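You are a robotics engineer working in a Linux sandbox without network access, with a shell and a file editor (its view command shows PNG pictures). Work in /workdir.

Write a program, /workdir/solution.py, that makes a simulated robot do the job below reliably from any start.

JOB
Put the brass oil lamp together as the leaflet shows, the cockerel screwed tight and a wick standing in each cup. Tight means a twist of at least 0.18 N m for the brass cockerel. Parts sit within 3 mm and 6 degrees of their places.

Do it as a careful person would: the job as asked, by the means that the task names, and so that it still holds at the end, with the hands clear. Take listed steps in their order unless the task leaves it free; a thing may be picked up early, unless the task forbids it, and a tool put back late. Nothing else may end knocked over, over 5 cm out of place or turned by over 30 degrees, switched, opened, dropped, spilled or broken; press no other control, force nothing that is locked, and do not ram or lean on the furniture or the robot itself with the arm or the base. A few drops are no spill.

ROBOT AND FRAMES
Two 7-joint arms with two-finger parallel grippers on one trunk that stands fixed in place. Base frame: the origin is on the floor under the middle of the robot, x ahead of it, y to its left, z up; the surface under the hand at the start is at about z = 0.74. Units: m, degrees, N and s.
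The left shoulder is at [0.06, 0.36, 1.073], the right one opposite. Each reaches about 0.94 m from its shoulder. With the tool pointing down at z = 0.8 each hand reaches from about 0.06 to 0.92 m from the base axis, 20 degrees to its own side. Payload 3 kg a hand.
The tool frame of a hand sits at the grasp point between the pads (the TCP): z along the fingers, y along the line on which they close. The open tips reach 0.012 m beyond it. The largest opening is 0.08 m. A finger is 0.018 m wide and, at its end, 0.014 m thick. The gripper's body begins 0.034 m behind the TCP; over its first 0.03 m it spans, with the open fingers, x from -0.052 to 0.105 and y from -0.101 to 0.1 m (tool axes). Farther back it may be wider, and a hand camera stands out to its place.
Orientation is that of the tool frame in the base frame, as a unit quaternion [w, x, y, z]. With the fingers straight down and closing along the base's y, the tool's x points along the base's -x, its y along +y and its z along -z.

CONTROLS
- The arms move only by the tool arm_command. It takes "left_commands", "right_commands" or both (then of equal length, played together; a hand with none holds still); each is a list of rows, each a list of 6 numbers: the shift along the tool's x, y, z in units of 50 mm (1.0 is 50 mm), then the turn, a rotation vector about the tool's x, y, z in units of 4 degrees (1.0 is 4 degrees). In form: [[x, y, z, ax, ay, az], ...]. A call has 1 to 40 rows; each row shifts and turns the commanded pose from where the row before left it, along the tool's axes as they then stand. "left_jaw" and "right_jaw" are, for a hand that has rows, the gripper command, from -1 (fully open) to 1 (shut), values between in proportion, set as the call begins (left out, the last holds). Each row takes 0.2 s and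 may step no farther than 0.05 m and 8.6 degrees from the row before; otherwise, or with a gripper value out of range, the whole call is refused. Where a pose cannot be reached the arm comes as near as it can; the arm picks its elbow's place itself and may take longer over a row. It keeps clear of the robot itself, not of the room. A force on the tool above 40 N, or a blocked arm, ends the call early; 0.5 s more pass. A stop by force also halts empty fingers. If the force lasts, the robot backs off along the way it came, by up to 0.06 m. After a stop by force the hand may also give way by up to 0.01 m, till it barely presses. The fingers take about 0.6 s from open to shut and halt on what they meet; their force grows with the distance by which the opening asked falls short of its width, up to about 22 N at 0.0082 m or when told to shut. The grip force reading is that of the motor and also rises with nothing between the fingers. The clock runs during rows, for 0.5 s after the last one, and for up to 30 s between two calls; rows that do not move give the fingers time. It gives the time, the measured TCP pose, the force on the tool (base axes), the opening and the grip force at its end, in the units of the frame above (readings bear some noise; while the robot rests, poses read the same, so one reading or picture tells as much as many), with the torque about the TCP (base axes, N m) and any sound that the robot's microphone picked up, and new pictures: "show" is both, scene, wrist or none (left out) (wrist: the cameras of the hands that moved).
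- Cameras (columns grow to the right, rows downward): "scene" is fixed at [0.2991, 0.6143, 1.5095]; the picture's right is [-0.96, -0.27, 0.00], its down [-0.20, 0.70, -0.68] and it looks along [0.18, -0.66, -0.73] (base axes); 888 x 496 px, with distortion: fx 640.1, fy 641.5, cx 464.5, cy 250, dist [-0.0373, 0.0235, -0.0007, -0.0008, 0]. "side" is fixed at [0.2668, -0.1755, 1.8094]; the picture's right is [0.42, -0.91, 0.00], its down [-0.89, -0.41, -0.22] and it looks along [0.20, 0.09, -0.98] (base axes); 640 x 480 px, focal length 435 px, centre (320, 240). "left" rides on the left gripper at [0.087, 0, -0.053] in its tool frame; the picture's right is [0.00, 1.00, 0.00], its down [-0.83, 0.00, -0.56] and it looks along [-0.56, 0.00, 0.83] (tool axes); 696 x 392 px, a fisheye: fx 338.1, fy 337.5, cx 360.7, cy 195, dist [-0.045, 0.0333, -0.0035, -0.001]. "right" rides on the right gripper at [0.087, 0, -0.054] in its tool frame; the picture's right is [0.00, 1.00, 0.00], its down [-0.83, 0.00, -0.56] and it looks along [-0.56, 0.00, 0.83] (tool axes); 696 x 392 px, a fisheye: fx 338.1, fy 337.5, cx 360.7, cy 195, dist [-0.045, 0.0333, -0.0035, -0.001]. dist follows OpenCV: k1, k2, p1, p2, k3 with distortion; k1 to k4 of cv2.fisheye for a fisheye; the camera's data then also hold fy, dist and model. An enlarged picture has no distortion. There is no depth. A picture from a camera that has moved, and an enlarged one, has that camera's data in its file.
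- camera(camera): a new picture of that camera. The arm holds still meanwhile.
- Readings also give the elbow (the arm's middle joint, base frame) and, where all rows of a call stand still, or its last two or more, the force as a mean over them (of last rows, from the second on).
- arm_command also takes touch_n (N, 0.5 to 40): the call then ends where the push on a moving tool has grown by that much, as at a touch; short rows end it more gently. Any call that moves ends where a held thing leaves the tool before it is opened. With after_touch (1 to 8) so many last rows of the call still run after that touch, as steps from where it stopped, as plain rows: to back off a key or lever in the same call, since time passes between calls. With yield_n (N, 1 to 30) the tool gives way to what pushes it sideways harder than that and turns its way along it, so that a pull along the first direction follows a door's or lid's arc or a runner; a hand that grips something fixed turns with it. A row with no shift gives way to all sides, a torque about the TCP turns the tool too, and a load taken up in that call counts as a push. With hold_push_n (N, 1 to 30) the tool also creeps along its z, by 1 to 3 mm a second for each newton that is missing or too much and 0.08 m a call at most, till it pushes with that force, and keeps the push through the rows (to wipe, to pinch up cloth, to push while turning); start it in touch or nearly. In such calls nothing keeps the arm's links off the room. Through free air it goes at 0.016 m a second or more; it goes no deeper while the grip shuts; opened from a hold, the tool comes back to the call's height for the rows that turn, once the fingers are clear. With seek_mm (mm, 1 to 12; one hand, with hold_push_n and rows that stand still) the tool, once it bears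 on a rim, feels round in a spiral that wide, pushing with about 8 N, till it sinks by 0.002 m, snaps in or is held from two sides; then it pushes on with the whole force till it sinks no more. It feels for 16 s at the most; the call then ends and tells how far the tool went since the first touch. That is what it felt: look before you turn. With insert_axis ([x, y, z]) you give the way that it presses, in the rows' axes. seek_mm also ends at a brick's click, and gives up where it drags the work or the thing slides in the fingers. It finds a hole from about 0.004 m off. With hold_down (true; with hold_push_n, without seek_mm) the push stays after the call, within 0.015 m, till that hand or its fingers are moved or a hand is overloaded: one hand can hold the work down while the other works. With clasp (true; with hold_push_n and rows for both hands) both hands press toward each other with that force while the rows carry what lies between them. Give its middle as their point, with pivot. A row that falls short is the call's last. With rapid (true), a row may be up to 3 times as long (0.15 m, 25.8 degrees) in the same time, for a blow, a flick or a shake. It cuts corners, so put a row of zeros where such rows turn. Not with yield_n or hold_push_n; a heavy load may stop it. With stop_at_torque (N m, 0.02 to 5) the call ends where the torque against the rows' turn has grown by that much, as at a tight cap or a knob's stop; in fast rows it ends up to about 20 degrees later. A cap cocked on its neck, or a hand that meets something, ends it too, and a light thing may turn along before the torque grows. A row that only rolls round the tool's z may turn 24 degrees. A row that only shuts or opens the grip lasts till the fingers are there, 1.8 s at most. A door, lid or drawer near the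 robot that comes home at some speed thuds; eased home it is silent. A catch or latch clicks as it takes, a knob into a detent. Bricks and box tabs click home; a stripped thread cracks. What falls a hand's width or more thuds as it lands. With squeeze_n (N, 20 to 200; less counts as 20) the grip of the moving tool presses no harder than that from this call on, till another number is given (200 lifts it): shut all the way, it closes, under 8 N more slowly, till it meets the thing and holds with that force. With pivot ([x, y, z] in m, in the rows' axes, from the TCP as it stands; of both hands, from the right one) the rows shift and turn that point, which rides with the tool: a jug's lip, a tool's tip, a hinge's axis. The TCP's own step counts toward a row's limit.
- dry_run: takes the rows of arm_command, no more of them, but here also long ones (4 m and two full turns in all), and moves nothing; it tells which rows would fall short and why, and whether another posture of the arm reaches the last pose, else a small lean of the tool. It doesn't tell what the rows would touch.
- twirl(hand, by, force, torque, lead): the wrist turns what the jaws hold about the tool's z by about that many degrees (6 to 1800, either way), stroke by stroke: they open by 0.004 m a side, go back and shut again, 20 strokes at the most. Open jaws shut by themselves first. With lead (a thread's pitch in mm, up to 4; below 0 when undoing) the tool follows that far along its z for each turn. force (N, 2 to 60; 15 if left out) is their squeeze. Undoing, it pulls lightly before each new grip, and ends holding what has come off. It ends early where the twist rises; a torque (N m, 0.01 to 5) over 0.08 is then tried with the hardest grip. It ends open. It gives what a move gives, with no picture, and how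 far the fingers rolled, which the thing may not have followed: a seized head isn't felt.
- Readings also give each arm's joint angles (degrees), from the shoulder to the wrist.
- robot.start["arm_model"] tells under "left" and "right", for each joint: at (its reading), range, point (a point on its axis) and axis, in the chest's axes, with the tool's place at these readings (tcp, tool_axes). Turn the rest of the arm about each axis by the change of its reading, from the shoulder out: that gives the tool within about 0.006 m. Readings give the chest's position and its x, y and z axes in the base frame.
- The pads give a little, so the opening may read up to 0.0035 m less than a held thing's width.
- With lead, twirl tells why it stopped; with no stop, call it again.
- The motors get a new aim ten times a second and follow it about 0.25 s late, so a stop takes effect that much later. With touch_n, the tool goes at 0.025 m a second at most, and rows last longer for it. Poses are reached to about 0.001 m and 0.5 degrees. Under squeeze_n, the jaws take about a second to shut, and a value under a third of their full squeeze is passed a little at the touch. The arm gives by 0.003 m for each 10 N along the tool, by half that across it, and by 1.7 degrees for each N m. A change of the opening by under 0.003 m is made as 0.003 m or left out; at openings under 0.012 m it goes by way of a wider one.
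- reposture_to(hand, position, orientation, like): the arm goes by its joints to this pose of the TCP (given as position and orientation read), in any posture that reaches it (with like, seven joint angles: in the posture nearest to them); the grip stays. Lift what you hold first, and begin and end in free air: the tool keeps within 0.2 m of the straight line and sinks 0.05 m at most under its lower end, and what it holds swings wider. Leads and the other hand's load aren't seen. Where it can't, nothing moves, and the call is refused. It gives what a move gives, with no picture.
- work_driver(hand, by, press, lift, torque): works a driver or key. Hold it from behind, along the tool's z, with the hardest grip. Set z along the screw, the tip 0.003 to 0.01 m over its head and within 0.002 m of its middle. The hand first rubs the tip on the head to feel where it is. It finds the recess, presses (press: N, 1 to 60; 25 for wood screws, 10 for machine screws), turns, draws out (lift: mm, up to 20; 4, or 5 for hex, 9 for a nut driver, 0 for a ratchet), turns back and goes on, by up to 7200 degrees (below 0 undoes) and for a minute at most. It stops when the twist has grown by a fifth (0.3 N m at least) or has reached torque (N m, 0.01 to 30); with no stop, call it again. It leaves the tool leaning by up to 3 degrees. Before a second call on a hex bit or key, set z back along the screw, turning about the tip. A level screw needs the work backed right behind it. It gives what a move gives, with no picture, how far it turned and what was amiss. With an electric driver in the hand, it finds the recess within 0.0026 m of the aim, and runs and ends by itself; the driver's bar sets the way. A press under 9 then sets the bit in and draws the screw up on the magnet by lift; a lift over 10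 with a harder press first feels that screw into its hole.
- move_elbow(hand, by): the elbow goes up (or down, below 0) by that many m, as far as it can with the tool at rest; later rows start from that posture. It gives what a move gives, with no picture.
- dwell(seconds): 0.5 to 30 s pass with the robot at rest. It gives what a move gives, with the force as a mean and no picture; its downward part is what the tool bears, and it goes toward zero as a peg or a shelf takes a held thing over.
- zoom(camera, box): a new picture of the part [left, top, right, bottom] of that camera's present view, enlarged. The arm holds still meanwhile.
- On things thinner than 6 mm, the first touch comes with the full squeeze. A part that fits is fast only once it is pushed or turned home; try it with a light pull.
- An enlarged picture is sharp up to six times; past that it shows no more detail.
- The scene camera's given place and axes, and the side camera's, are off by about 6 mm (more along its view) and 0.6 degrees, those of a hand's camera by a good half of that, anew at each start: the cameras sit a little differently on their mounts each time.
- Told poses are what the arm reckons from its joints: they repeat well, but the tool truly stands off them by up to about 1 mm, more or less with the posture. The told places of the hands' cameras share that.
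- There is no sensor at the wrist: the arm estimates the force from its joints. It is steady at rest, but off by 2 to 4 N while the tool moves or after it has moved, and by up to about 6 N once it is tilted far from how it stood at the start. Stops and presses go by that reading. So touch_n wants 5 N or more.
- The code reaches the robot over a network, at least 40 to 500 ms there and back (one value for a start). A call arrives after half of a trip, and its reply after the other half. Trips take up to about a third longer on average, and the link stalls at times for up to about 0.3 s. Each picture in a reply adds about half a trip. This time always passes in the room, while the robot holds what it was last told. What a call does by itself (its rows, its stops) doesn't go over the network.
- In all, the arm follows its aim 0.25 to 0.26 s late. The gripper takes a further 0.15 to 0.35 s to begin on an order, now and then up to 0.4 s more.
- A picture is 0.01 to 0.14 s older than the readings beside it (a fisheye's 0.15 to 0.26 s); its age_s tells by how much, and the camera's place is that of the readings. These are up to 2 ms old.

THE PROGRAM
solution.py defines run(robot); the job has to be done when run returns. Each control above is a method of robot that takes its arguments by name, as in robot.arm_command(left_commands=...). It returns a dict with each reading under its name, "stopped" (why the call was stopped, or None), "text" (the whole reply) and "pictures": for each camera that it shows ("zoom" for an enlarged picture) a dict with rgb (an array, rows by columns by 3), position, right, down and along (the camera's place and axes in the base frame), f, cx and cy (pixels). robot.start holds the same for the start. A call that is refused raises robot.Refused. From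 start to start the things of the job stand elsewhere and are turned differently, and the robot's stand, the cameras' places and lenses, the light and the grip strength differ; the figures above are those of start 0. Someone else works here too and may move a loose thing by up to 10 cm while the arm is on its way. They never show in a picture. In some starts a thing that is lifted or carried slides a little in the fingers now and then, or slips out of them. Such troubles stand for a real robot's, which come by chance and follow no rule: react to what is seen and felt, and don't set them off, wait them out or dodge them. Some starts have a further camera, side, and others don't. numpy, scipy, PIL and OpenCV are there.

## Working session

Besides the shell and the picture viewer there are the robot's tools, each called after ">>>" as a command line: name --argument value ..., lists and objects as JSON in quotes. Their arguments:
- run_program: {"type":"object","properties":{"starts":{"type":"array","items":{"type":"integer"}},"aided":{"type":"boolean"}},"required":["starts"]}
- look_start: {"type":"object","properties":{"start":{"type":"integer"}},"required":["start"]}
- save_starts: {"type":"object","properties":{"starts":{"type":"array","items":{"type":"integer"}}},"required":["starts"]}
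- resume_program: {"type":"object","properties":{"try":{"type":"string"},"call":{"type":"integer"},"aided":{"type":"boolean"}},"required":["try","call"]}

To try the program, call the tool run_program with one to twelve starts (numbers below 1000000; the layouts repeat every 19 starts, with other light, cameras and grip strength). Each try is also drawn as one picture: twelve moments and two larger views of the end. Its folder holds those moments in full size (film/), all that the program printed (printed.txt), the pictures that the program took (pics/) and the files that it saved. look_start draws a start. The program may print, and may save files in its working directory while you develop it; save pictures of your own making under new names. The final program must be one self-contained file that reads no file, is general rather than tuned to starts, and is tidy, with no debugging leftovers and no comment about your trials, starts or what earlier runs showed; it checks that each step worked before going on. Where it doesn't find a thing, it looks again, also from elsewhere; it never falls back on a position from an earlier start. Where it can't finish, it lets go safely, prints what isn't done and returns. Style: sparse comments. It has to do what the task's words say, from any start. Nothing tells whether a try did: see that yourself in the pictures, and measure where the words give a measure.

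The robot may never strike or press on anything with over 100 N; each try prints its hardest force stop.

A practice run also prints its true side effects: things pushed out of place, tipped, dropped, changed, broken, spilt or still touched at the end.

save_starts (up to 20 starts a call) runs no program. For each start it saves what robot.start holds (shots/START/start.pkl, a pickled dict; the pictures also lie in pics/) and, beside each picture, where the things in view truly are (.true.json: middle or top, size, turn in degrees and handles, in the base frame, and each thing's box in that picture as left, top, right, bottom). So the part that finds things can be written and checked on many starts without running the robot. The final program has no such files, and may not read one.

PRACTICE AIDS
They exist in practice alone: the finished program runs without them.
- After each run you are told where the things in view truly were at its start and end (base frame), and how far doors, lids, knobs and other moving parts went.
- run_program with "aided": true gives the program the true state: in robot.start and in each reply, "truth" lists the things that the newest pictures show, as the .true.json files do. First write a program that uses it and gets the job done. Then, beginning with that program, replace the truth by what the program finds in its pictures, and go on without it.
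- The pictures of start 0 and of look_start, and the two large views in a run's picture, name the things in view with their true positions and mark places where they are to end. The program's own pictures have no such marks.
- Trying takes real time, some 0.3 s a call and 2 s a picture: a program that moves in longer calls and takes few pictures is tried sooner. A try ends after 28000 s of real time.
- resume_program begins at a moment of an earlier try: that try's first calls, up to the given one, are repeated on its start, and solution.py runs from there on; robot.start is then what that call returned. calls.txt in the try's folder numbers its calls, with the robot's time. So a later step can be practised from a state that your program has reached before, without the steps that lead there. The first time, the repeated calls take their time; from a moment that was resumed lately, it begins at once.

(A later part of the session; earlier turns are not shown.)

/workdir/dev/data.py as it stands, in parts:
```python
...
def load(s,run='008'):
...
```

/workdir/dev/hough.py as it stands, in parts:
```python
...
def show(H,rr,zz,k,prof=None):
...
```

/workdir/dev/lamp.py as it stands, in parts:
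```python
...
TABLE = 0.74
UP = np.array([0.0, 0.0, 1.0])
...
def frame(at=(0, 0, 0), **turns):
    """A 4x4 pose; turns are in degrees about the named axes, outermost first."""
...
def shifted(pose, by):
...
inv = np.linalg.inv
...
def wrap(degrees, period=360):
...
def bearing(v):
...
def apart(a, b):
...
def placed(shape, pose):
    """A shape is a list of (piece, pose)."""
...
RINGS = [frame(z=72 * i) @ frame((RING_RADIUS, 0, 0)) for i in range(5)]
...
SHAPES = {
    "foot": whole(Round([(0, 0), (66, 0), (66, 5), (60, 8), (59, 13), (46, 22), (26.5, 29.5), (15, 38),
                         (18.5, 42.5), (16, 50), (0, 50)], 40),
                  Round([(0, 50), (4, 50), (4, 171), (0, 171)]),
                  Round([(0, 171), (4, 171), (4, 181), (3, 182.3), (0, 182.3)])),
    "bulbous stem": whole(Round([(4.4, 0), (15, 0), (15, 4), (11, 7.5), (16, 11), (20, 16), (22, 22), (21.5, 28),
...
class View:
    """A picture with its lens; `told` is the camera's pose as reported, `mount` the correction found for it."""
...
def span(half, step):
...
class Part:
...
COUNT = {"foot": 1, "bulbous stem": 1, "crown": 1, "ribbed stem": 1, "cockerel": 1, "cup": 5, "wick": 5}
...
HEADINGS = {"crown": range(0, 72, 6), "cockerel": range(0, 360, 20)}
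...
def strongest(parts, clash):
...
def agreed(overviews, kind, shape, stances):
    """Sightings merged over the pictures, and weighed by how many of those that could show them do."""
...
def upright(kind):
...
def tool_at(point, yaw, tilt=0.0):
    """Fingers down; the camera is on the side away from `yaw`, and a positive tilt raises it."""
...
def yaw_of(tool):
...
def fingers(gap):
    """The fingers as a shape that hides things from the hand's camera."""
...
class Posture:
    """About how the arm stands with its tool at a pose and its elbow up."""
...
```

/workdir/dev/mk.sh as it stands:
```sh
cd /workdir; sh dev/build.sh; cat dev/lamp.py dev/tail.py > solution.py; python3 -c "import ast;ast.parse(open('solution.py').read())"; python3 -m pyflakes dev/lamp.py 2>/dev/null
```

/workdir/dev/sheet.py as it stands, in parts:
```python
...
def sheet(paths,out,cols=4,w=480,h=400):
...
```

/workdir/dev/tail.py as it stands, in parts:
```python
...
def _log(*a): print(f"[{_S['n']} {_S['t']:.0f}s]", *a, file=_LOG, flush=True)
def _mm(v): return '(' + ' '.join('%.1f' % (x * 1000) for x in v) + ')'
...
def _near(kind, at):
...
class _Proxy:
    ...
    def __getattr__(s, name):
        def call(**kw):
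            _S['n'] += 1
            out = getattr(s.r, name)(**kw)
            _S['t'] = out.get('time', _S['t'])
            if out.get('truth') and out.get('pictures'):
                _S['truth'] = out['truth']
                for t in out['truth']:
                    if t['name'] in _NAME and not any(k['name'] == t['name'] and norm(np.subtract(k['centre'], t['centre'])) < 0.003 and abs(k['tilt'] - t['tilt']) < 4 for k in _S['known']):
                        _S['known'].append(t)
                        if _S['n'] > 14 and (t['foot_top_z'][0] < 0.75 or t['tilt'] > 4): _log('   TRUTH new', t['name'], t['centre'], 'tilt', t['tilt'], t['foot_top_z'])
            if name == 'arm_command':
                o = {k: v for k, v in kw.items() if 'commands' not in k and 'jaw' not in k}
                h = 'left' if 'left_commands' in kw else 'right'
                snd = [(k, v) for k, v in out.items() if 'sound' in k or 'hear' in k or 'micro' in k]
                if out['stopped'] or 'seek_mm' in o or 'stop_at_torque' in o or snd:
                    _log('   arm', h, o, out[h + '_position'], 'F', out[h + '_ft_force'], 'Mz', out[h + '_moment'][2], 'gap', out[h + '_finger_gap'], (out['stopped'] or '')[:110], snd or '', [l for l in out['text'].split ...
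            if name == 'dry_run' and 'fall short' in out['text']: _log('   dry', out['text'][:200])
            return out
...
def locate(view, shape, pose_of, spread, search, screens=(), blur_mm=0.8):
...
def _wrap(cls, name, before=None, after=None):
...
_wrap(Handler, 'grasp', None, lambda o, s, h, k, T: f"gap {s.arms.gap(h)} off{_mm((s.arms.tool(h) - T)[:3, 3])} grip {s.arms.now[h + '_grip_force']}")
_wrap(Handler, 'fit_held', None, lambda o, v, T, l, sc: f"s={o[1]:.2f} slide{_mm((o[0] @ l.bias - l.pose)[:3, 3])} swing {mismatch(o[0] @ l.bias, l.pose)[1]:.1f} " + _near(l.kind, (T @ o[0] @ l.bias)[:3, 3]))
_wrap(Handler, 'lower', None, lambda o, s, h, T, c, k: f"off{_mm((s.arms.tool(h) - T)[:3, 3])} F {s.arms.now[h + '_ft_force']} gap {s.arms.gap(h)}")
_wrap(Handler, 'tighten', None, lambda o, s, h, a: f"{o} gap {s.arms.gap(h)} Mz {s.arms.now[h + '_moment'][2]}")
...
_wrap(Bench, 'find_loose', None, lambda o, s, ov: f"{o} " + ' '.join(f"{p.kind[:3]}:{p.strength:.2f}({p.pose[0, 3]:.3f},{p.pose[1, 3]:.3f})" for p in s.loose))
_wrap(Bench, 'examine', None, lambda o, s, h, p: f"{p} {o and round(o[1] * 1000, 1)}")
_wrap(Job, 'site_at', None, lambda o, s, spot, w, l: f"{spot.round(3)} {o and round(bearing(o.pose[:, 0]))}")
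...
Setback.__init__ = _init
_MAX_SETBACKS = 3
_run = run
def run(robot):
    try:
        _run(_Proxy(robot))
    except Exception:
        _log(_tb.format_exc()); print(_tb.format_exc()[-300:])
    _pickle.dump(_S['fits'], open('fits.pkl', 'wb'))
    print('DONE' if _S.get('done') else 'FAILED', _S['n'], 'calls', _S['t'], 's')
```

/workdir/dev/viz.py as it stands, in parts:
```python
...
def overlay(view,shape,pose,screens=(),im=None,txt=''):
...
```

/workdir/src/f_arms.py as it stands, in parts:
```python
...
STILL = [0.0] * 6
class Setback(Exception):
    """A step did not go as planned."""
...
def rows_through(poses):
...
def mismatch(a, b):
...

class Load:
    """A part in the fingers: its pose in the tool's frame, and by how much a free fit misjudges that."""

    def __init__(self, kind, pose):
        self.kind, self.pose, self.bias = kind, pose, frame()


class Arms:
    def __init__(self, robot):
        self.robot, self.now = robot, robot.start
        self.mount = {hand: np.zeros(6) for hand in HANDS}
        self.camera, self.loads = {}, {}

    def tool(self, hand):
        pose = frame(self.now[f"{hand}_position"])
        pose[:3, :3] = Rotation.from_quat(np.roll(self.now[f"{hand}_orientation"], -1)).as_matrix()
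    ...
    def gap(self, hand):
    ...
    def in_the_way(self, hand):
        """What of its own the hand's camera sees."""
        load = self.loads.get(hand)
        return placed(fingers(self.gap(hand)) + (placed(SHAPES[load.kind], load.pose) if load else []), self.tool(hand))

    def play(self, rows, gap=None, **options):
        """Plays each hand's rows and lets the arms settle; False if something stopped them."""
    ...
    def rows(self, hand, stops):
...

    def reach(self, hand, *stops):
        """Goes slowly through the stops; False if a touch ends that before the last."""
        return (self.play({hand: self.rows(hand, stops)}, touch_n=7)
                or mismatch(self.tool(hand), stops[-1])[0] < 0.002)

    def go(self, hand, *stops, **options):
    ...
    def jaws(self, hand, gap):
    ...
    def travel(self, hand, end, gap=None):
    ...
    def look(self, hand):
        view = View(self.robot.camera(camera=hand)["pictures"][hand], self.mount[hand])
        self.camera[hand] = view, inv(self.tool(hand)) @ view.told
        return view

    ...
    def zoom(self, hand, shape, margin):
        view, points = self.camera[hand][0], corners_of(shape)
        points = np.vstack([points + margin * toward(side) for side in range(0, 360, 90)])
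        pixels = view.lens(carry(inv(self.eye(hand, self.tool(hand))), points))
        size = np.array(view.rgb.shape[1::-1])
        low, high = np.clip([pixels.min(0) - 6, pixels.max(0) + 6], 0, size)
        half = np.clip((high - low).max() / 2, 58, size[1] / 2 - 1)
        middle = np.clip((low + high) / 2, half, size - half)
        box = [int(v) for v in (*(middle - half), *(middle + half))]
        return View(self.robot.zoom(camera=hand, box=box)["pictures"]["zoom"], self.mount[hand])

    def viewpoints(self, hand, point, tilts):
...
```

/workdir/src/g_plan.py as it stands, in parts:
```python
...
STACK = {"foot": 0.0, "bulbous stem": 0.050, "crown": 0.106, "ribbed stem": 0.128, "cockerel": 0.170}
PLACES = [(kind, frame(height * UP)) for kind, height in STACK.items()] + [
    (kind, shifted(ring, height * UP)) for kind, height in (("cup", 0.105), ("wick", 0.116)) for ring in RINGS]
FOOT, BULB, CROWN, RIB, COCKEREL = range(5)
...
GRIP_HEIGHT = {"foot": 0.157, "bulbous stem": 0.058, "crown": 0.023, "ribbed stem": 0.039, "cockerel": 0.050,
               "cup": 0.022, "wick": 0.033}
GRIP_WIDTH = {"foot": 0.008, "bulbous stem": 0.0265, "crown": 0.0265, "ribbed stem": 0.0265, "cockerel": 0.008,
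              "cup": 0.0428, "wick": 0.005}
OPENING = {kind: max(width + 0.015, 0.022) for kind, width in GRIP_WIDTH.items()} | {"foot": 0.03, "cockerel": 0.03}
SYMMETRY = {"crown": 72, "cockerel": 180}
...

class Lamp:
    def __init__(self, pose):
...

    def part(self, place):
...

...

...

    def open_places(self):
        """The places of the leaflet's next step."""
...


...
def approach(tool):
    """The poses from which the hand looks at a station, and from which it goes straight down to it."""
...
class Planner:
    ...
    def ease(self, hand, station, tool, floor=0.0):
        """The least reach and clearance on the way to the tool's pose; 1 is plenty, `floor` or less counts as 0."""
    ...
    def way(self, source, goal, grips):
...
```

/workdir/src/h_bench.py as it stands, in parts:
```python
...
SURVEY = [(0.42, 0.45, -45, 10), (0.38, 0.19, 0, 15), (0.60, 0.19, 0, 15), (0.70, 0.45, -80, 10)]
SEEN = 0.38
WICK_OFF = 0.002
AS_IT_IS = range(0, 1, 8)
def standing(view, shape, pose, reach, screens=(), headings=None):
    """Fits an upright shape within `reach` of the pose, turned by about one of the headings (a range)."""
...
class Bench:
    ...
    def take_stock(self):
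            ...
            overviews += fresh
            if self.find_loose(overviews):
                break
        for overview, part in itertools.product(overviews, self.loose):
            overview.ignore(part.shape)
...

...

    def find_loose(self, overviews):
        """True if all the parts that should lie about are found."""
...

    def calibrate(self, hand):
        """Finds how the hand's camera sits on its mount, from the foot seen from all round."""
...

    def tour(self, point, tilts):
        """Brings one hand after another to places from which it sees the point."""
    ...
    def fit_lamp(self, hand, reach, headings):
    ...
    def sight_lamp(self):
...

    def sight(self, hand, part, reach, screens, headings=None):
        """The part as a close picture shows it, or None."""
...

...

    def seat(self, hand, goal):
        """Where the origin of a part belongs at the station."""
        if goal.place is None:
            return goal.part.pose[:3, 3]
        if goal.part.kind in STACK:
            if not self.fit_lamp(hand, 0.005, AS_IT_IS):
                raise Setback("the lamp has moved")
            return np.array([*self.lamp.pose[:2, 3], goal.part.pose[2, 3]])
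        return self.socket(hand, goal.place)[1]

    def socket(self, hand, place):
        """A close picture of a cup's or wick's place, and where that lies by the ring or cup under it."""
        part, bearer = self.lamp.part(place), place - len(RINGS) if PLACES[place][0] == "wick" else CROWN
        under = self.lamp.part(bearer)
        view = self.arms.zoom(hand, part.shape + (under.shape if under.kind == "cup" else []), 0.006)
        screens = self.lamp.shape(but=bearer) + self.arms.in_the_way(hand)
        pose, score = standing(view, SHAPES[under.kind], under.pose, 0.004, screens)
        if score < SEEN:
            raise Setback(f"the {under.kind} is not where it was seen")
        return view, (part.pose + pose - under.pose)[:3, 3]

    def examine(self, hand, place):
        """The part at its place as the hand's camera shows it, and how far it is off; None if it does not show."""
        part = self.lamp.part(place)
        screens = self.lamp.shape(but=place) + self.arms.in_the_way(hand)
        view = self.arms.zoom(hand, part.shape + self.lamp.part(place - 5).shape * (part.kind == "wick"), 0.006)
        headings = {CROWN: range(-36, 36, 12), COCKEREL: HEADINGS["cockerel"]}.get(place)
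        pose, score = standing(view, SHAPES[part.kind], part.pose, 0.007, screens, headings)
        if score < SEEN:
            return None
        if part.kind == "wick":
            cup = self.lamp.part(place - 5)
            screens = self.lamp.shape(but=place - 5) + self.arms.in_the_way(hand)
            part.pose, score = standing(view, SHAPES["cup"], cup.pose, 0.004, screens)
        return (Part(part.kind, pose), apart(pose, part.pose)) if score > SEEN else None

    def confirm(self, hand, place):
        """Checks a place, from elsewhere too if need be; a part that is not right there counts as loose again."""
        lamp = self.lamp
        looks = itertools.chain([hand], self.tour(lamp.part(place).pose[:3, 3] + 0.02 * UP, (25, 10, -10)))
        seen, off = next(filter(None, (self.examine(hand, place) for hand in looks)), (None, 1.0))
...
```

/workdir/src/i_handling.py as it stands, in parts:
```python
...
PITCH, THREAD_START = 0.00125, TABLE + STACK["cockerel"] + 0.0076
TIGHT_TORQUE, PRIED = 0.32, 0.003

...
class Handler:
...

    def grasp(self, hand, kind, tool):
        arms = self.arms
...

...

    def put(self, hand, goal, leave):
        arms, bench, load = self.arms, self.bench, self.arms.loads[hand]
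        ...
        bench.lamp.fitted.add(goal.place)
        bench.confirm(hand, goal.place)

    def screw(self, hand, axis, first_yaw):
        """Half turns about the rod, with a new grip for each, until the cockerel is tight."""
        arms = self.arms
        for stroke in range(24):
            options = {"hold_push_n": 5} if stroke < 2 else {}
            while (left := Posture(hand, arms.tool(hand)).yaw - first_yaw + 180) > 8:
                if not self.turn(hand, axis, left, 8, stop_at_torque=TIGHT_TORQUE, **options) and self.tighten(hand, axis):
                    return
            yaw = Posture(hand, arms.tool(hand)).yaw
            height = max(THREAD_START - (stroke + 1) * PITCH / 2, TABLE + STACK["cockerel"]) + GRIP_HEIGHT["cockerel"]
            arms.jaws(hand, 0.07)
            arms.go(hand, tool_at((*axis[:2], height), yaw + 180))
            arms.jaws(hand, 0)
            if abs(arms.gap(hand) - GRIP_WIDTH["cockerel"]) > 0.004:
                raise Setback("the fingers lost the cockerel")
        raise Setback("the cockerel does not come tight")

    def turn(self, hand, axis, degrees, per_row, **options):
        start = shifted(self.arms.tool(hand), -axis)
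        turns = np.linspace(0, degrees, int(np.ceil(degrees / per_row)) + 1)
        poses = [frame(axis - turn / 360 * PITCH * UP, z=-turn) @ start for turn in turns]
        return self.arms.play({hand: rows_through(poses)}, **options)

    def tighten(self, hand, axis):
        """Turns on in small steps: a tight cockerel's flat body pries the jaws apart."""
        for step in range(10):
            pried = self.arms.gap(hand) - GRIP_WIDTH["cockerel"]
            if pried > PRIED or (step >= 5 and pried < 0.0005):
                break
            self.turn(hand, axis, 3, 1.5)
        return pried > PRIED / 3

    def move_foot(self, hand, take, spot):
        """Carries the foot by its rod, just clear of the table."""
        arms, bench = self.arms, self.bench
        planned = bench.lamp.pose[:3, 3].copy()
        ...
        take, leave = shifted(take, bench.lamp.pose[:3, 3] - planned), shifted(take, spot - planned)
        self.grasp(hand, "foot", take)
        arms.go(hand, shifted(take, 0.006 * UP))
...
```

```bash
cd /workdir; grep -E "^\[(16[0-9]|17[0-9]|18[0-2]) " runs/010_start2/log.txt | cut -c1-150; grep -E "fit crown|touch_n|seek" runs/010_start2/log.txt | cut -c1-130
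cat > dev/show.py <<'E'
"""show.py run call[:idx] ... -> dev/a.jpg overlay of best fit at that call"""
import sys,pickle,json,glob
sys.path.insert(0,'/workdir/dev')
from viz import *
from sheet import sheet
PIECES=list({id(p): p for v in SHAPES.values() for p, _ in v}.values())
def picture(run,n):
    f=glob.glob(f'/workdir/runs/{run}/pics/{n:03d}_*.png')[0]
    d=json.load(open(f[:-3]+'json'));d['rgb']=cv2.imread(f)[...,::-1].copy();return d
def fits(run): return pickle.load(open(f'/workdir/runs/{run}/fits.pkl','rb'))
def unpack(run,F):
    n,kind,score,pose,pose0,mount,scr,shape=F[:8]
    return View(picture(run,n),mount),[(PIECES[i],T) for i,T in shape],pose,[(PIECES[i],T) for i,T in scr if i is not None]
if __name__=='__main__':
    ims=[];run=None
    for a in sys.argv[1:]:
        if 'start' in a: run=a;FF=fits(run);continue
        n,*k=a.split(':');C=[F for F in FF if F[0]==int(n) and (not k or F[1].startswith(k[0]))]
        if not C: ims.append(picture(run,int(n))['rgb'][...,::-1].copy());continue
        F=max(C,key=lambda F:F[2]);ims.append(overlay(*unpack(run,F),txt=f'{n} {F[1]} {F[2]:.2f}'))
    sheet(ims,'/workdir/dev/a.jpg',min(len(ims),3),520,520)
E
python3 dev/show.py 010_start2 282 333 230 010_start0 339 321 237
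```

```text
[161 397s]    arm left {'stop_at_torque': 0.32} [0.6782, 0.0551, 0.9614] F [-3.3, 2.2, -0.9] Mz 0.01 gap 0.0079   
[165 414s]    arm left {'stop_at_torque': 0.32} [0.6779, 0.0553, 0.9613] F [-2.8, -0.2, -0.5] Mz 0.01 gap 0.0079   
[169 426s]    arm left {'stop_at_torque': 0.32} [0.6776, 0.0552, 0.9623] F [0.4, -0.6, -0.1] Mz 0.02 gap 0.0079 stopped in row 3 (left hand): the torq
[174 434s]    tighten -> False gap 0.0079 Mz 0.36 0.0s
[175 435s]    arm left {'stop_at_torque': 0.32} [0.6774, 0.0555, 0.9623] F [0.3, -1.3, -0.2] Mz 0.49 gap 0.008 stopped in row 3 (left hand): the torqu
[179 440s]    tighten -> True gap 0.0113 Mz 0.67 0.0s
[182 444s]    fit cockerel s=0.77 d(0.4 0.5) turn -85.4 err(0.0 -0.5 -0.0) tilt0 1.6s
[182 444s]    examine -> 4 0.6 1.7s
[182 444s]    best_way -> 1.11 0.5s
[76 153s]    fit crown s=0.76 d(0.4 0.4) turn 0.5 err(0.7 -0.4 0.0) tilt0 1.5s
[80 160s]    fit crown s=0.46 d(-0.0 -0.7) turn 0.0 err(0.7 -1.1 0.0) tilt0 0.1s
[89 176s]    fit crown s=0.66 d(-0.1 -0.0) turn 5.2 err(0.8 -0.1 0.0) tilt0 0.7s
[194 462s]    fit crown s=0.67 d(0.9 0.1) turn 0.0 err(1.1 -0.2 0.0) tilt0 0.1s
[211 489s]    fit crown s=0.63 d(0.5 -0.0) turn 0.0 err(0.7 -0.3 0.0) tilt0 0.1s
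[213 494s]    arm left {'touch_n': 7} [0.6118, 0.0491, 0.8699] F [-0.2, 0.0, 1.3] Mz 0.2 gap 0.0421 stopped in row 3 (left hand): 
[214 512s]    arm left {'hold_push_n': 8, 'seek_mm': 4, 'insert_axis': [0.3104411523752053, -0.00363264343746378, 0.95058565885122
[230 537s]    fit crown s=0.68 d(-3.6 -0.8) turn 0.0 err(-2.5 -0.2 0.0) tilt0 0.1s
[232 542s]    arm right {'touch_n': 7} [0.66, -0.0101, 0.87] F [-1.7, 0.9, -2.4] Mz -0.06 gap 0.0421 stopped in row 3 (right hand)
[233 548s]    arm right {'hold_push_n': 8, 'seek_mm': 4, 'insert_axis': [0.30790752834616775, 9.799539421642689e-05, 0.95141628343
[282 632s]    fit crown s=0.33 d(-1.0 -1.5) turn -0.0 err(0.0 -1.9 0.0) tilt0 0.1s
[333 720s]    fit crown s=0.32 d(-0.8 -0.6) turn -0.0 err(0.6 -1.0 -0.0) tilt0 0.1sTraceback (most recent call last):
  File "/workdir/dev/show.py", line 20, in <module>
    F=max(C,key=lambda F:F[2]);ims.append(overlay(*unpack(run,F),txt=f'{n} {F[1]} {F[2]:.2f}'))
                                                   ~~~~~~^^^^^^^
  File "/workdir/dev/show.py", line 13, in unpack
    return View(picture(run,n),mount),[(PIECES[i],T) for i,T in shape],pose,[(PIECES[i],T) for i,T in scr if i is not None]
                ~~~~~~~^^^^^^^
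  File "/workdir/dev/show.py", line 8, in picture
    f=glob.glob(f'/workdir/runs/{run}/pics/{n:03d}_*.png')[0]
      ~~~~~~~~~~~~~~~~~~~~~~~~~~~~~~~~~~~~~~~~~~~~~~~~~~~~^^^
IndexError: list index out of range
```

View /workdir/dev/a.jpg

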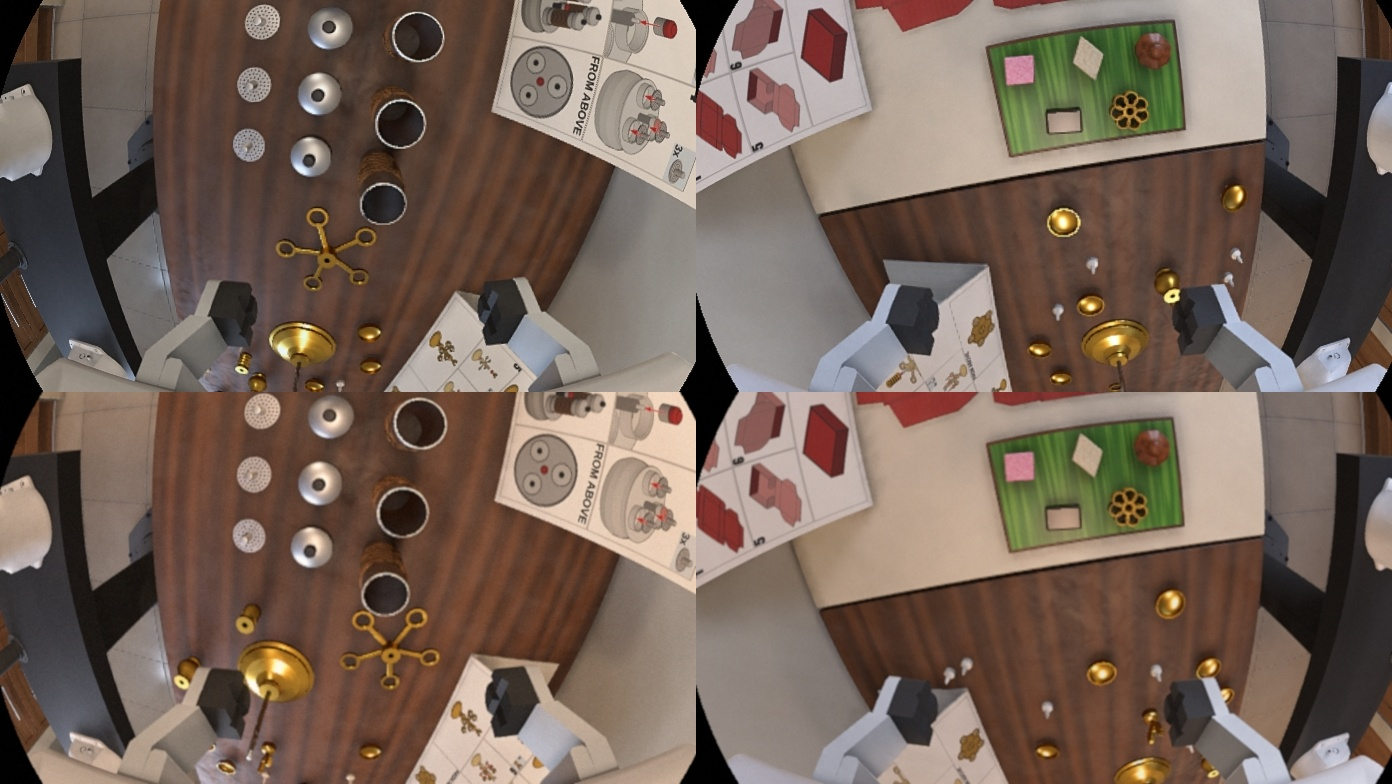

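```bash
cd /workdir; ls runs/010_start2/pics | grep png | tr '\n' ' ' | cut -c1-1500; echo; du -sh runs/010_start2; grep -n -E "zoom|camera" runs/010_start2/calls.txt | tail -12 | tr '\n' ';'
```

```text
000_left.png 000_right.png 000_scene.png 000_side.png 002_left.png 003_right.png 006_left.png 007_right.png 009_left.png 010_right.png 013_left.png 014_right.png 018_zoom.png 020_zoom.png 023_zoom.png 026_zoom.png 030_zoom.png 032_zoom.png 035_zoom.png 037_zoom.png 044_zoom.png 053_left.png 054_right.png 056_left.png 057_right.png 060_left.png 061_right.png 063_left.png 064_right.png 069_zoom.png 074_zoom.png 079_zoom.png 083_zoom.png 084_zoom.png 090_zoom.png 095_zoom.png 099_zoom.png 103_zoom.png 104_zoom.png 110_zoom.png 114_zoom.png 119_zoom.png 123_zoom.png 124_zoom.png 129_zoom.png 134_zoom.png 139_zoom.png 142_zoom.png 143_zoom.png 219_zoom.png 223_zoom.png 227_zoom.png 231_zoom.png 232_zoom.png 237_zoom.png 241_zoom.png 245_zoom.png 249_zoom.png 250_zoom.png 257_zoom.png 262_zoom.png 266_zoom.png 269_zoom.png 270_zoom.png 278_zoom.png 282_left.png 283_right.png 285_left.png 286_right.png 288_left.png 289_right.png 291_left.png 292_right.png 296_zoom.png 298_left.png 299_right.png 301_left.png 302_right.png 304_left.png 305_right.png 307_left.png 308_right.png 311_zoom.png 317_zoom.png 321_zoom.png 324_zoom.png 325_zoom.png 328_left.png 329_right.png 331_left.png 332_right.png 334_left.png 336_right.png 338_left.png 339_right.png 342_zoom.png 344_left.png 345_right.png 347_left.png 348_right.png 350_left.png 351_right.png 353_left.png 354_right.png 358_zoom.png 362_zoom.png 370_zoom.png 374_zoom.png 378_zoom.png 379_zoom.png 

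62M	runs/010_start2
303:303 668.0 s camera;304:304 668.5 s camera;306:306 671.4 s camera;307:307 671.9 s camera;309:309 676.1 s camera;310:310 676.5 s camera;313:313 683.5 s zoom;317:317 697.3 s zoom;325:325 708.6 s zoom;329:329 714.4 s zoom;332:332 720.3 s zoom;333:333 720.9 s zoom;
```

```bash
cd /workdir; python3 - <<'E'
p='dev/show.py'; s=open(p).read()
s=s.replace("""    f=glob.glob(f'/workdir/runs/{run}/pics/{n:03d}_*.png')[0]
""","""    calls=[int(l.split()[0]) for l in open(f'/workdir/runs/{run}/calls.txt') if l.split()[-1] in ('zoom','camera')]
    files=sorted((f for f in glob.glob(f'/workdir/runs/{run}/pics/*.png') if '/000_' not in f),key=lambda f:int(f.split('/')[-1].split('_')[0]))
    f=files[calls.index(n)]
""")
open(p,'w').write(s)
E
rm dev/a.jpg; python3 dev/show.py 010_start2 282 333 230 010_start0 339 321 237
```

```text
(no output)
```

View /workdir/dev/a.jpg

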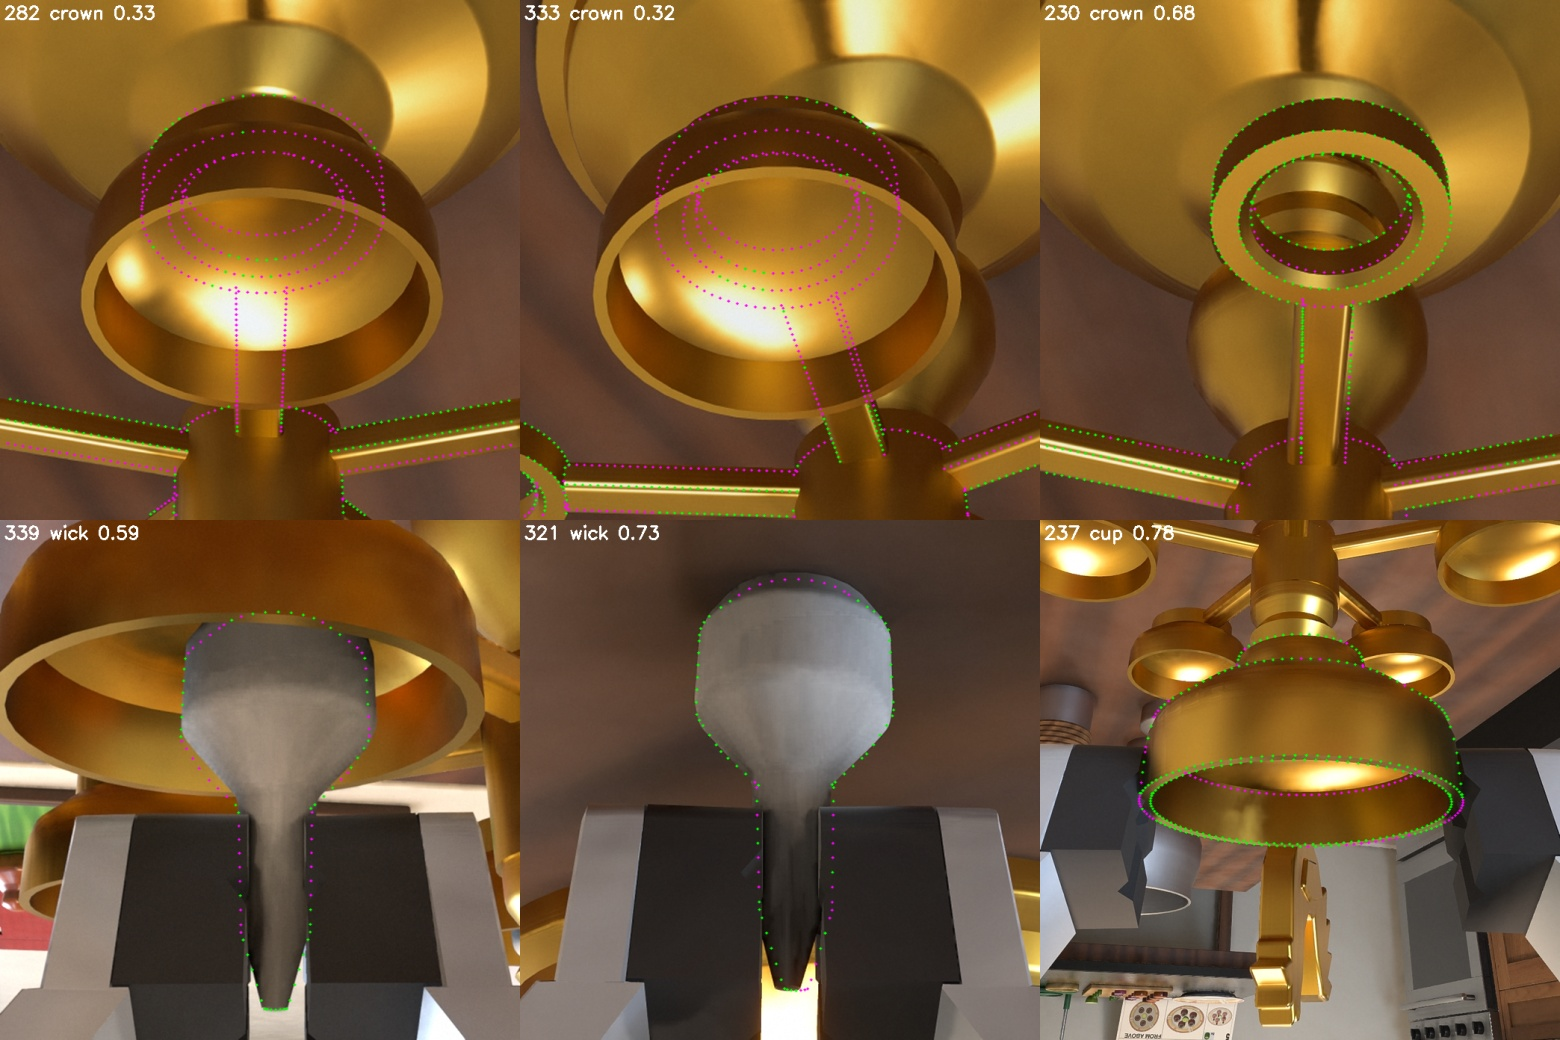

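```bash
cd /workdir; python3 - <<'E'
def sub(p,*pairs):
    s=open(p).read()
    for a,b in pairs:
        if isinstance(a,tuple):
            i=s.index(a[0]); j=s.index(a[1],i) if a[1] else len(s); s=s[:i]+b+s[j:]
        else:
            assert a in s,(p,a); s=s.replace(a,b)
    open(p,'w').write(s)
open('dev/ed.py','w').write('''def sub(p,*pairs):
    p='/workdir/'+p; s=open(p).read()
    for a,b in pairs:
        if isinstance(a,tuple):
            i=s.index(a[0]); j=s.index(a[1],i) if a[1] else len(s); s=s[:i]+b+s[j:]
        else:
            assert a in s,(p,a); s=s.replace(a,b)
    open(p,'w').write(s)
''')
sub('src/f_arms.py',
 (("class Load:","class Arms:"),""),
 ("""        return placed(fingers(self.gap(hand)) + (placed(SHAPES[load.kind], load.pose) if load else []), self.tool(hand))""",
  """        return placed(fingers(self.gap(hand)) + (load.shape if load else []), self.tool(hand))"""),
 ("""        self.camera, self.loads = {}, {}
""","""        self.camera = {}
        self.loads = {}  # by hand: the part that it carries, in the tool's frame
"""),
 ("""        view = View(self.robot.camera(camera=hand)["pictures"][hand], self.mount[hand])
""","""        self.now = self.now | self.robot.camera(camera=hand)
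        view = View(self.now["pictures"][hand], self.mount[hand])
"""),
 ("""        return View(self.robot.zoom(camera=hand, box=box)["pictures"]["zoom"], self.mount[hand])
""","""        self.now = self.now | self.robot.zoom(camera=hand, box=box)
        return View(self.now["pictures"]["zoom"], self.mount[hand])
"""),
 ("""    def reach(self, hand, *stops):
        \"\"\"Goes slowly through the stops; False if a touch ends that before the last.\"\"\"
        return (self.play({hand: self.rows(hand, stops)}, touch_n=7)
                or mismatch(self.tool(hand), stops[-1])[0] < 0.002)
""","""    def reach(self, hand, *stops, within=0.002):
        \"\"\"Goes slowly through the stops; False if a touch ends that short of the last.\"\"\"
        return (self.play({hand: self.rows(hand, stops)}, touch_n=7)
                or mismatch(self.tool(hand), stops[-1])[0] < within)
"""))
sub('src/h_bench.py',
 ("""            if self.find_loose(overviews):
                break
""","""            if self.find_loose(overviews) or self.recount():
                break
"""),
 (("    def find_loose(self, overviews):","    def calibrate("),'''    def wanted(self):
        """How many of each kind should lie about."""
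        used = [PLACES[place][0] for place in self.lamp.fitted] + [load.kind for load in self.arms.loads.values()]
        return {kind: count - used.count(kind) for kind, count in COUNT.items() if count > used.count(kind)}

    def find_loose(self, overviews):
        wanted = self.wanted()
        found = [part for kind in wanted for part in agreed(overviews, kind, SHAPES[kind], upright(kind))]
        for part, other in itertools.product(found, self.doubted):
            part.strength -= 0.06 * (part.kind == other.kind and apart(part.pose, other.pose) < 0.012)
        found = [part for part in strongest(found, overlap) if part.strength > 0.62]
        self.loose = [part for kind, count in wanted.items() for part in [p for p in found if p.kind == kind][:count]]
        return len(self.loose) == sum(wanted.values())

    def recount(self):
        """Looks whether what is missing is on the lamp after all."""
        for hand in itertools.islice(self.tour(self.lamp.pose[:3, 3] + 0.12 * UP, (20, 10, -10)), 2):
            for place in self.lamp.open_places():
                if not any(apart(part.pose, self.lamp.part(place).pose) < 0.012 for part in self.loose):
                    self.judge(place, self.examine(hand, place))
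            if len(self.loose) >= sum(self.wanted().values()):
                return True
        return False

'''),
 (("    def sight(self, hand, part, reach","    def seat("),'''    def around(self, hand, part):
        """What may hide some of a loose part from the hand's camera."""
        others = [piece for other in self.loose if other is not part for piece in other.shape]
        return others + self.arms.in_the_way(hand) + (self.lamp.shape() if part.kind != "foot" else [])

    def sight_loose(self, hand, part):
        view = self.arms.zoom(hand, part.shape, 0.012)
        pose, score = standing(view, SHAPES[part.kind], part.pose, 0.012, self.around(hand, part), HEADINGS.get(part.kind))
        if score < SEEN:
            self.doubted.append(part)
            raise Setback(f"the {part.kind} is not where it was seen")
        return pose

    def still_there(self, hand, part):
        view = self.arms.zoom(hand, part.shape, 0.005)
        _, score = locate(view, SHAPES[part.kind], lambda x: shifted(part.pose, x), [0.002] * 3, [span(0.002, 0.001)] * 3,
                          self.around(hand, part))
        return score > SEEN

'''),
 (("    def seat(",None),'''    def seat(self, hand, goal):
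        """Where the origin of a part belongs at the station, by a close look at what is to bear it."""
        lamp = self.lamp
        if goal.place is None:
            return goal.part.pose[:3, 3]
        if goal.part.kind in STACK:
            found = self.fit_lamp(hand, 0.005, AS_IT_IS)
        else:
            found = self.fit_bearer(hand, self.zoom_place(hand, goal.place), goal.place)
        if not found:
            raise Setback(f"the place for the {goal.part.kind} is not as it was seen")
        return np.array([*lamp.part(goal.place).pose[:2, 3], goal.part.pose[2, 3]])

    def zoom_place(self, hand, place):
        part = self.lamp.part(place)
        cup = self.lamp.part(bearer(place)).shape if part.kind == "wick" else []
        return self.arms.zoom(hand, part.shape + cup, 0.007)

    def fit_bearer(self, hand, view, place):
        """Shifts the lamp's pose so that the ring or cup under the place lies as the picture shows it."""
        lamp, under = self.lamp, self.lamp.part(bearer(place))
        screens = lamp.shape(but=bearer(place)) + self.arms.in_the_way(hand)
        pose, score = standing(view, SHAPES[under.kind], under.pose, 0.006, screens)
        if score > CLEARLY_SEEN:
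            lamp.pose = shifted(lamp.pose, (pose - under.pose)[:3, 3])
        return score > CLEARLY_SEEN

    def examine(self, hand, place):
        """The part at its place as the hand's camera shows it, or None."""
        view, kind = self.zoom_place(hand, place), PLACES[place][0]
        if kind == "wick" and not self.fit_bearer(hand, view, place):
            return None
        screens = self.lamp.shape(but=place) + self.arms.in_the_way(hand)
        headings = {CROWN: range(-36, 36, 12), COCKEREL: HEADINGS["cockerel"]}.get(place)
        pose, score = standing(view, SHAPES[kind], self.lamp.part(place).pose, 0.008, screens, headings)
        return Part(kind, pose) if score > CLEARLY_SEEN else None

    def judge(self, place, seen):
        """Books the place as filled or not; a wick that stands off the middle of its cup counts as loose."""
        lamp = self.lamp
        lamp.fitted.discard(place)
        if seen and apart(seen.pose, lamp.part(place).pose) < (WICK_OFF if seen.kind == "wick" else 0.004):
            lamp.fitted.add(place)
            if place == CROWN:
                lamp.pose = shifted(seen.pose, -STACK["crown"] * UP)
            if place == COCKEREL:
                lamp.beak = bearing((inv(lamp.pose) @ seen.pose)[:, 0])
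        elif seen and seen.kind == "wick":
            self.loose.append(seen)
        else:
            return False
        return True

    def confirm(self, hand, place):
        """Checks a place, from elsewhere too if need be."""
        looks = itertools.chain([hand], self.tour(self.lamp.part(place).pose[:3, 3] + 0.02 * UP, (25, 10, -10)))
        if not self.judge(place, next(filter(None, (self.examine(hand, place) for hand in looks)), None)):
            raise Setback(f"the {PLACES[place][0]} is not in its place")


'''),
 ("SEEN = 0.38\n","SEEN, CLEARLY_SEEN = 0.38, 0.45\n"))
sub('src/g_plan.py',("class Lamp:",'''def bearer(place):
    return place - len(RINGS) if PLACES[place][0] == "wick" else CROWN


class Lamp:'''))
sub('src/i_handling.py',
 (("    def grasp(self","    def put("),'''    def grasp(self, hand, part, tool):
        arms, above = self.arms, approach(tool)[1]
        arms.go(hand, above)
        if not self.bench.still_there(hand, part):
            raise Setback(f"the {part.kind} has moved")
        if not arms.reach(hand, above, tool):
            raise Setback(f"something is in the way of the {part.kind}")
        arms.jaws(hand, 0)
        if abs(arms.gap(hand) - GRIP_WIDTH[part.kind]) > 0.003:
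            raise Setback(f"the fingers did not close on the {part.kind}")

    def take(self, way):
        """Lifts the part; False if it stands so far from the plan that it needs a new one."""
        arms, hand, part = self.arms, way.hand, way.source.part
        arms.travel(hand, approach(way.take)[0], OPENING[part.kind])
        seen = self.bench.sight_loose(hand, part)
        turn = wrap(bearing((inv(part.pose) @ seen)[:, 0]), SYMMETRY.get(part.kind, 360))
        tool = frame(seen[:3, 3], z=turn) @ shifted(way.take, -part.pose[:3, 3])
        part.pose = seen
        if self.planner.ease(hand, way.source, tool) < 0.5 * self.planner.ease(hand, way.source, way.take):
            return False
        self.grasp(hand, part, tool)
        arms.loads[hand] = Part(part.kind, inv(arms.tool(hand)) @ seen)
        self.bench.loose.remove(part)
        arms.go(hand, *approach(tool)[::-1])
        self.check_grip(hand)
        return True

    def check_grip(self, hand):
        if self.arms.gap(hand) < 0.002:
            raise Setback(f"the {self.arms.loads.pop(hand).kind} has slipped out")

    def check_load(self, hand):
        """Sees how far the load has slid down between the pads, and whether it has shifted in any other way."""
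        self.check_grip(hand)
        arms, load = self.arms, self.arms.loads[hand]
        view = arms.zoom(hand, placed(load.shape, arms.tool(hand)), 0.01)
        tool, shape = arms.tool(hand), SHAPES[load.kind]
        screens = placed(fingers(arms.gap(hand)), tool)
        slid, score = locate(view, shape, lambda x: tool @ frame((0, x[1], 0)) @ load.pose @ frame(x[0] * UP),
                             (0.005, 0.001), [np.arange(-0.014, 0.003, 0.001), span(0.001, 0.001)], screens)
        swung, free_score = locate(view, shape, lambda x: tool @ frame((x[0], x[3], x[1]), y=x[2]) @ inv(tool) @ slid,
                                   (0.005, 0.005, 8, 0.001), [span(0.007, 0.001)] * 2 + [span(18, 3)], screens)
        if max(score, free_score) < SEEN:
            raise Setback(f"the {load.kind} has shifted in the fingers")
        load.pose = inv(tool) @ (swung if free_score > score + 0.15 else slid)

    def lower(self, hand, tool, clear, seek):
        """Straight down to the pose from that high over it, feeling for the hole where the part meets a rim."""
        arms, above, kind = self.arms, shifted(tool, clear * UP), self.arms.loads[hand].kind
        within = 0.004 if kind == "cup" else 0.002
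        arms.go(hand, above)
        arrived = arms.reach(hand, above, tool, within=within)
        if not arrived and seek:
            arms.play({hand: [STILL]}, hold_push_n=8, seek_mm=4, insert_axis=(-UP @ arms.tool(hand)[:3, :3]).tolist())
            left = arms.tool(hand)[2, 3] - tool[2, 3]
            arrived = left < within or arms.reach(hand, shifted(arms.tool(hand), -left * UP), within=within)
        if not arrived:
            arms.go(hand, shifted(arms.tool(hand), (above - arms.tool(hand))[2, 3] * UP))
            raise Setback(f"the {kind} does not go down")

'''),
 ("""        bench.confirm(hand, goal.place)
""","""        bench.confirm(hand, goal.place)
        if goal.place == COCKEREL:
            bench.sight_lamp()
"""),
 (("    def screw(self","    def move_foot("),'''    def screw(self, hand, axis, first_yaw):
        """Half turns about the rod, with a new grip for each, until the cockerel is tight."""
        arms, seat = self.arms, TABLE + STACK["cockerel"]
        for stroke in range(24):
            height = max(THREAD_START - (stroke + 1) * PITCH / 2, seat)
            options = {"hold_push_n": 5} if stroke < 2 else {}
            while (left := Posture(hand, arms.tool(hand)).yaw - first_yaw + 180) > 8:
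                per_row = 8 if height > seat + PITCH / 4 else 4
                if not self.turn(hand, axis, left, per_row, stop_at_torque=TIGHT_TORQUE, **options):
                    if self.tighten(hand, axis):
                        return
            regrip = tool_at((*axis[:2], height + GRIP_HEIGHT["cockerel"]), yaw_of(arms.tool(hand)) + 180)
            arms.jaws(hand, 0.07)
            arms.play({hand: [[0, 0, 0, 0, 0, -5]] * 9})
            arms.go(hand, regrip)
            arms.jaws(hand, 0)
            if abs(arms.gap(hand) - GRIP_WIDTH["cockerel"]) > 0.004:
                raise Setback("the fingers lost the cockerel")
        raise Setback("the cockerel does not come tight")

    def turn(self, hand, axis, degrees, per_row, **options):
        start = shifted(self.arms.tool(hand), -axis)
        turns = np.linspace(0, degrees, int(np.ceil(degrees / per_row)) + 1)
        poses = [frame(axis - turn / 360 * PITCH * UP, z=-turn) @ start for turn in turns]
        return self.arms.play({hand: rows_through(poses)}, **options)

    def tighten(self, hand, axis):
        """Turns on in small steps: a tight cockerel's flat body pries the jaws apart."""
        for _ in range(14):
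            if self.arms.gap(hand) > GRIP_WIDTH["cockerel"] + PRIED:
                return True
            self.turn(hand, axis, 3, 1.5)
        return False

'''),
 ('self.grasp(hand, "foot", take)','self.grasp(hand, bench.lamp.part(FOOT), take)'),
 ("0.32, 0.003","0.32, 0.0015"))
sub('dev/tail.py',
 (("_wrap(Handler, 'fit_held'","_wrap(Handler, 'lower'"),'''_cl = Handler.check_load
def _check_load(s, h):
    l = s.arms.loads[h]; p0 = l.pose.copy(); t0 = s.arms.tool(h); _cl(s, h); T = s.arms.tool(h)
    _log('   load', l.kind, 'settle', _mm((T - t0)[:3, 3]), *[f"| s={F[2]:.2f} d{_mm((inv(T) @ F[3] - p0)[:3, 3])} sw {mismatch(inv(T) @ F[3], p0)[1]:.1f} {_near(l.kind, F[3][:3, 3])}" for F in _S['fits'][-2:]])
Handler.check_load = _check_load
_wrap(Bench, 'still_there', None, lambda o, s, h, p: f"{p.kind} s={_S['fits'][-1][2]:.2f} d{_mm(((inv(s.arms.tool(h)) @ (_S['fits'][-1][3] - p.pose)))[:3, 3])}")
'''),
 ("""lambda o, s, h, p: f"{p} {o and round(o[1] * 1000, 1)}")""","""lambda o, s, h, p: f"{p} {o and round(apart(o.pose, s.lamp.part(p).pose) * 1000, 1)}")"""),
 ("""if _S['n'] > 14 and (t['foot_top_z'][0] < 0.75 or t['tilt'] > 4)""","""if _S['n'] > 14 and (t['foot_top_z'][0] < 0.75 or (t['tilt'] > 4 and t['centre'][2] < 1.0))"""),
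 ("""            _S['t'] = out.get('time', _S['t'])
""","""            _S['t'] = out.get('time', _S['t'])
            if name == 'zoom' and _S['n'] < 17: _log('zoom keys', list(out))
"""),
 ("_MAX_SETBACKS = 3","_MAX_SETBACKS = 4"),
 ("_log(_tb.format_exc()); print(_tb.format_exc()[-300:])","_log(_tb.format_exc()[-900:]); print(_tb.format_exc()[-60:])"))
E
sh dev/mk.sh; cd dev; python3 -c "import lamp"
```

```text
(no output)
```

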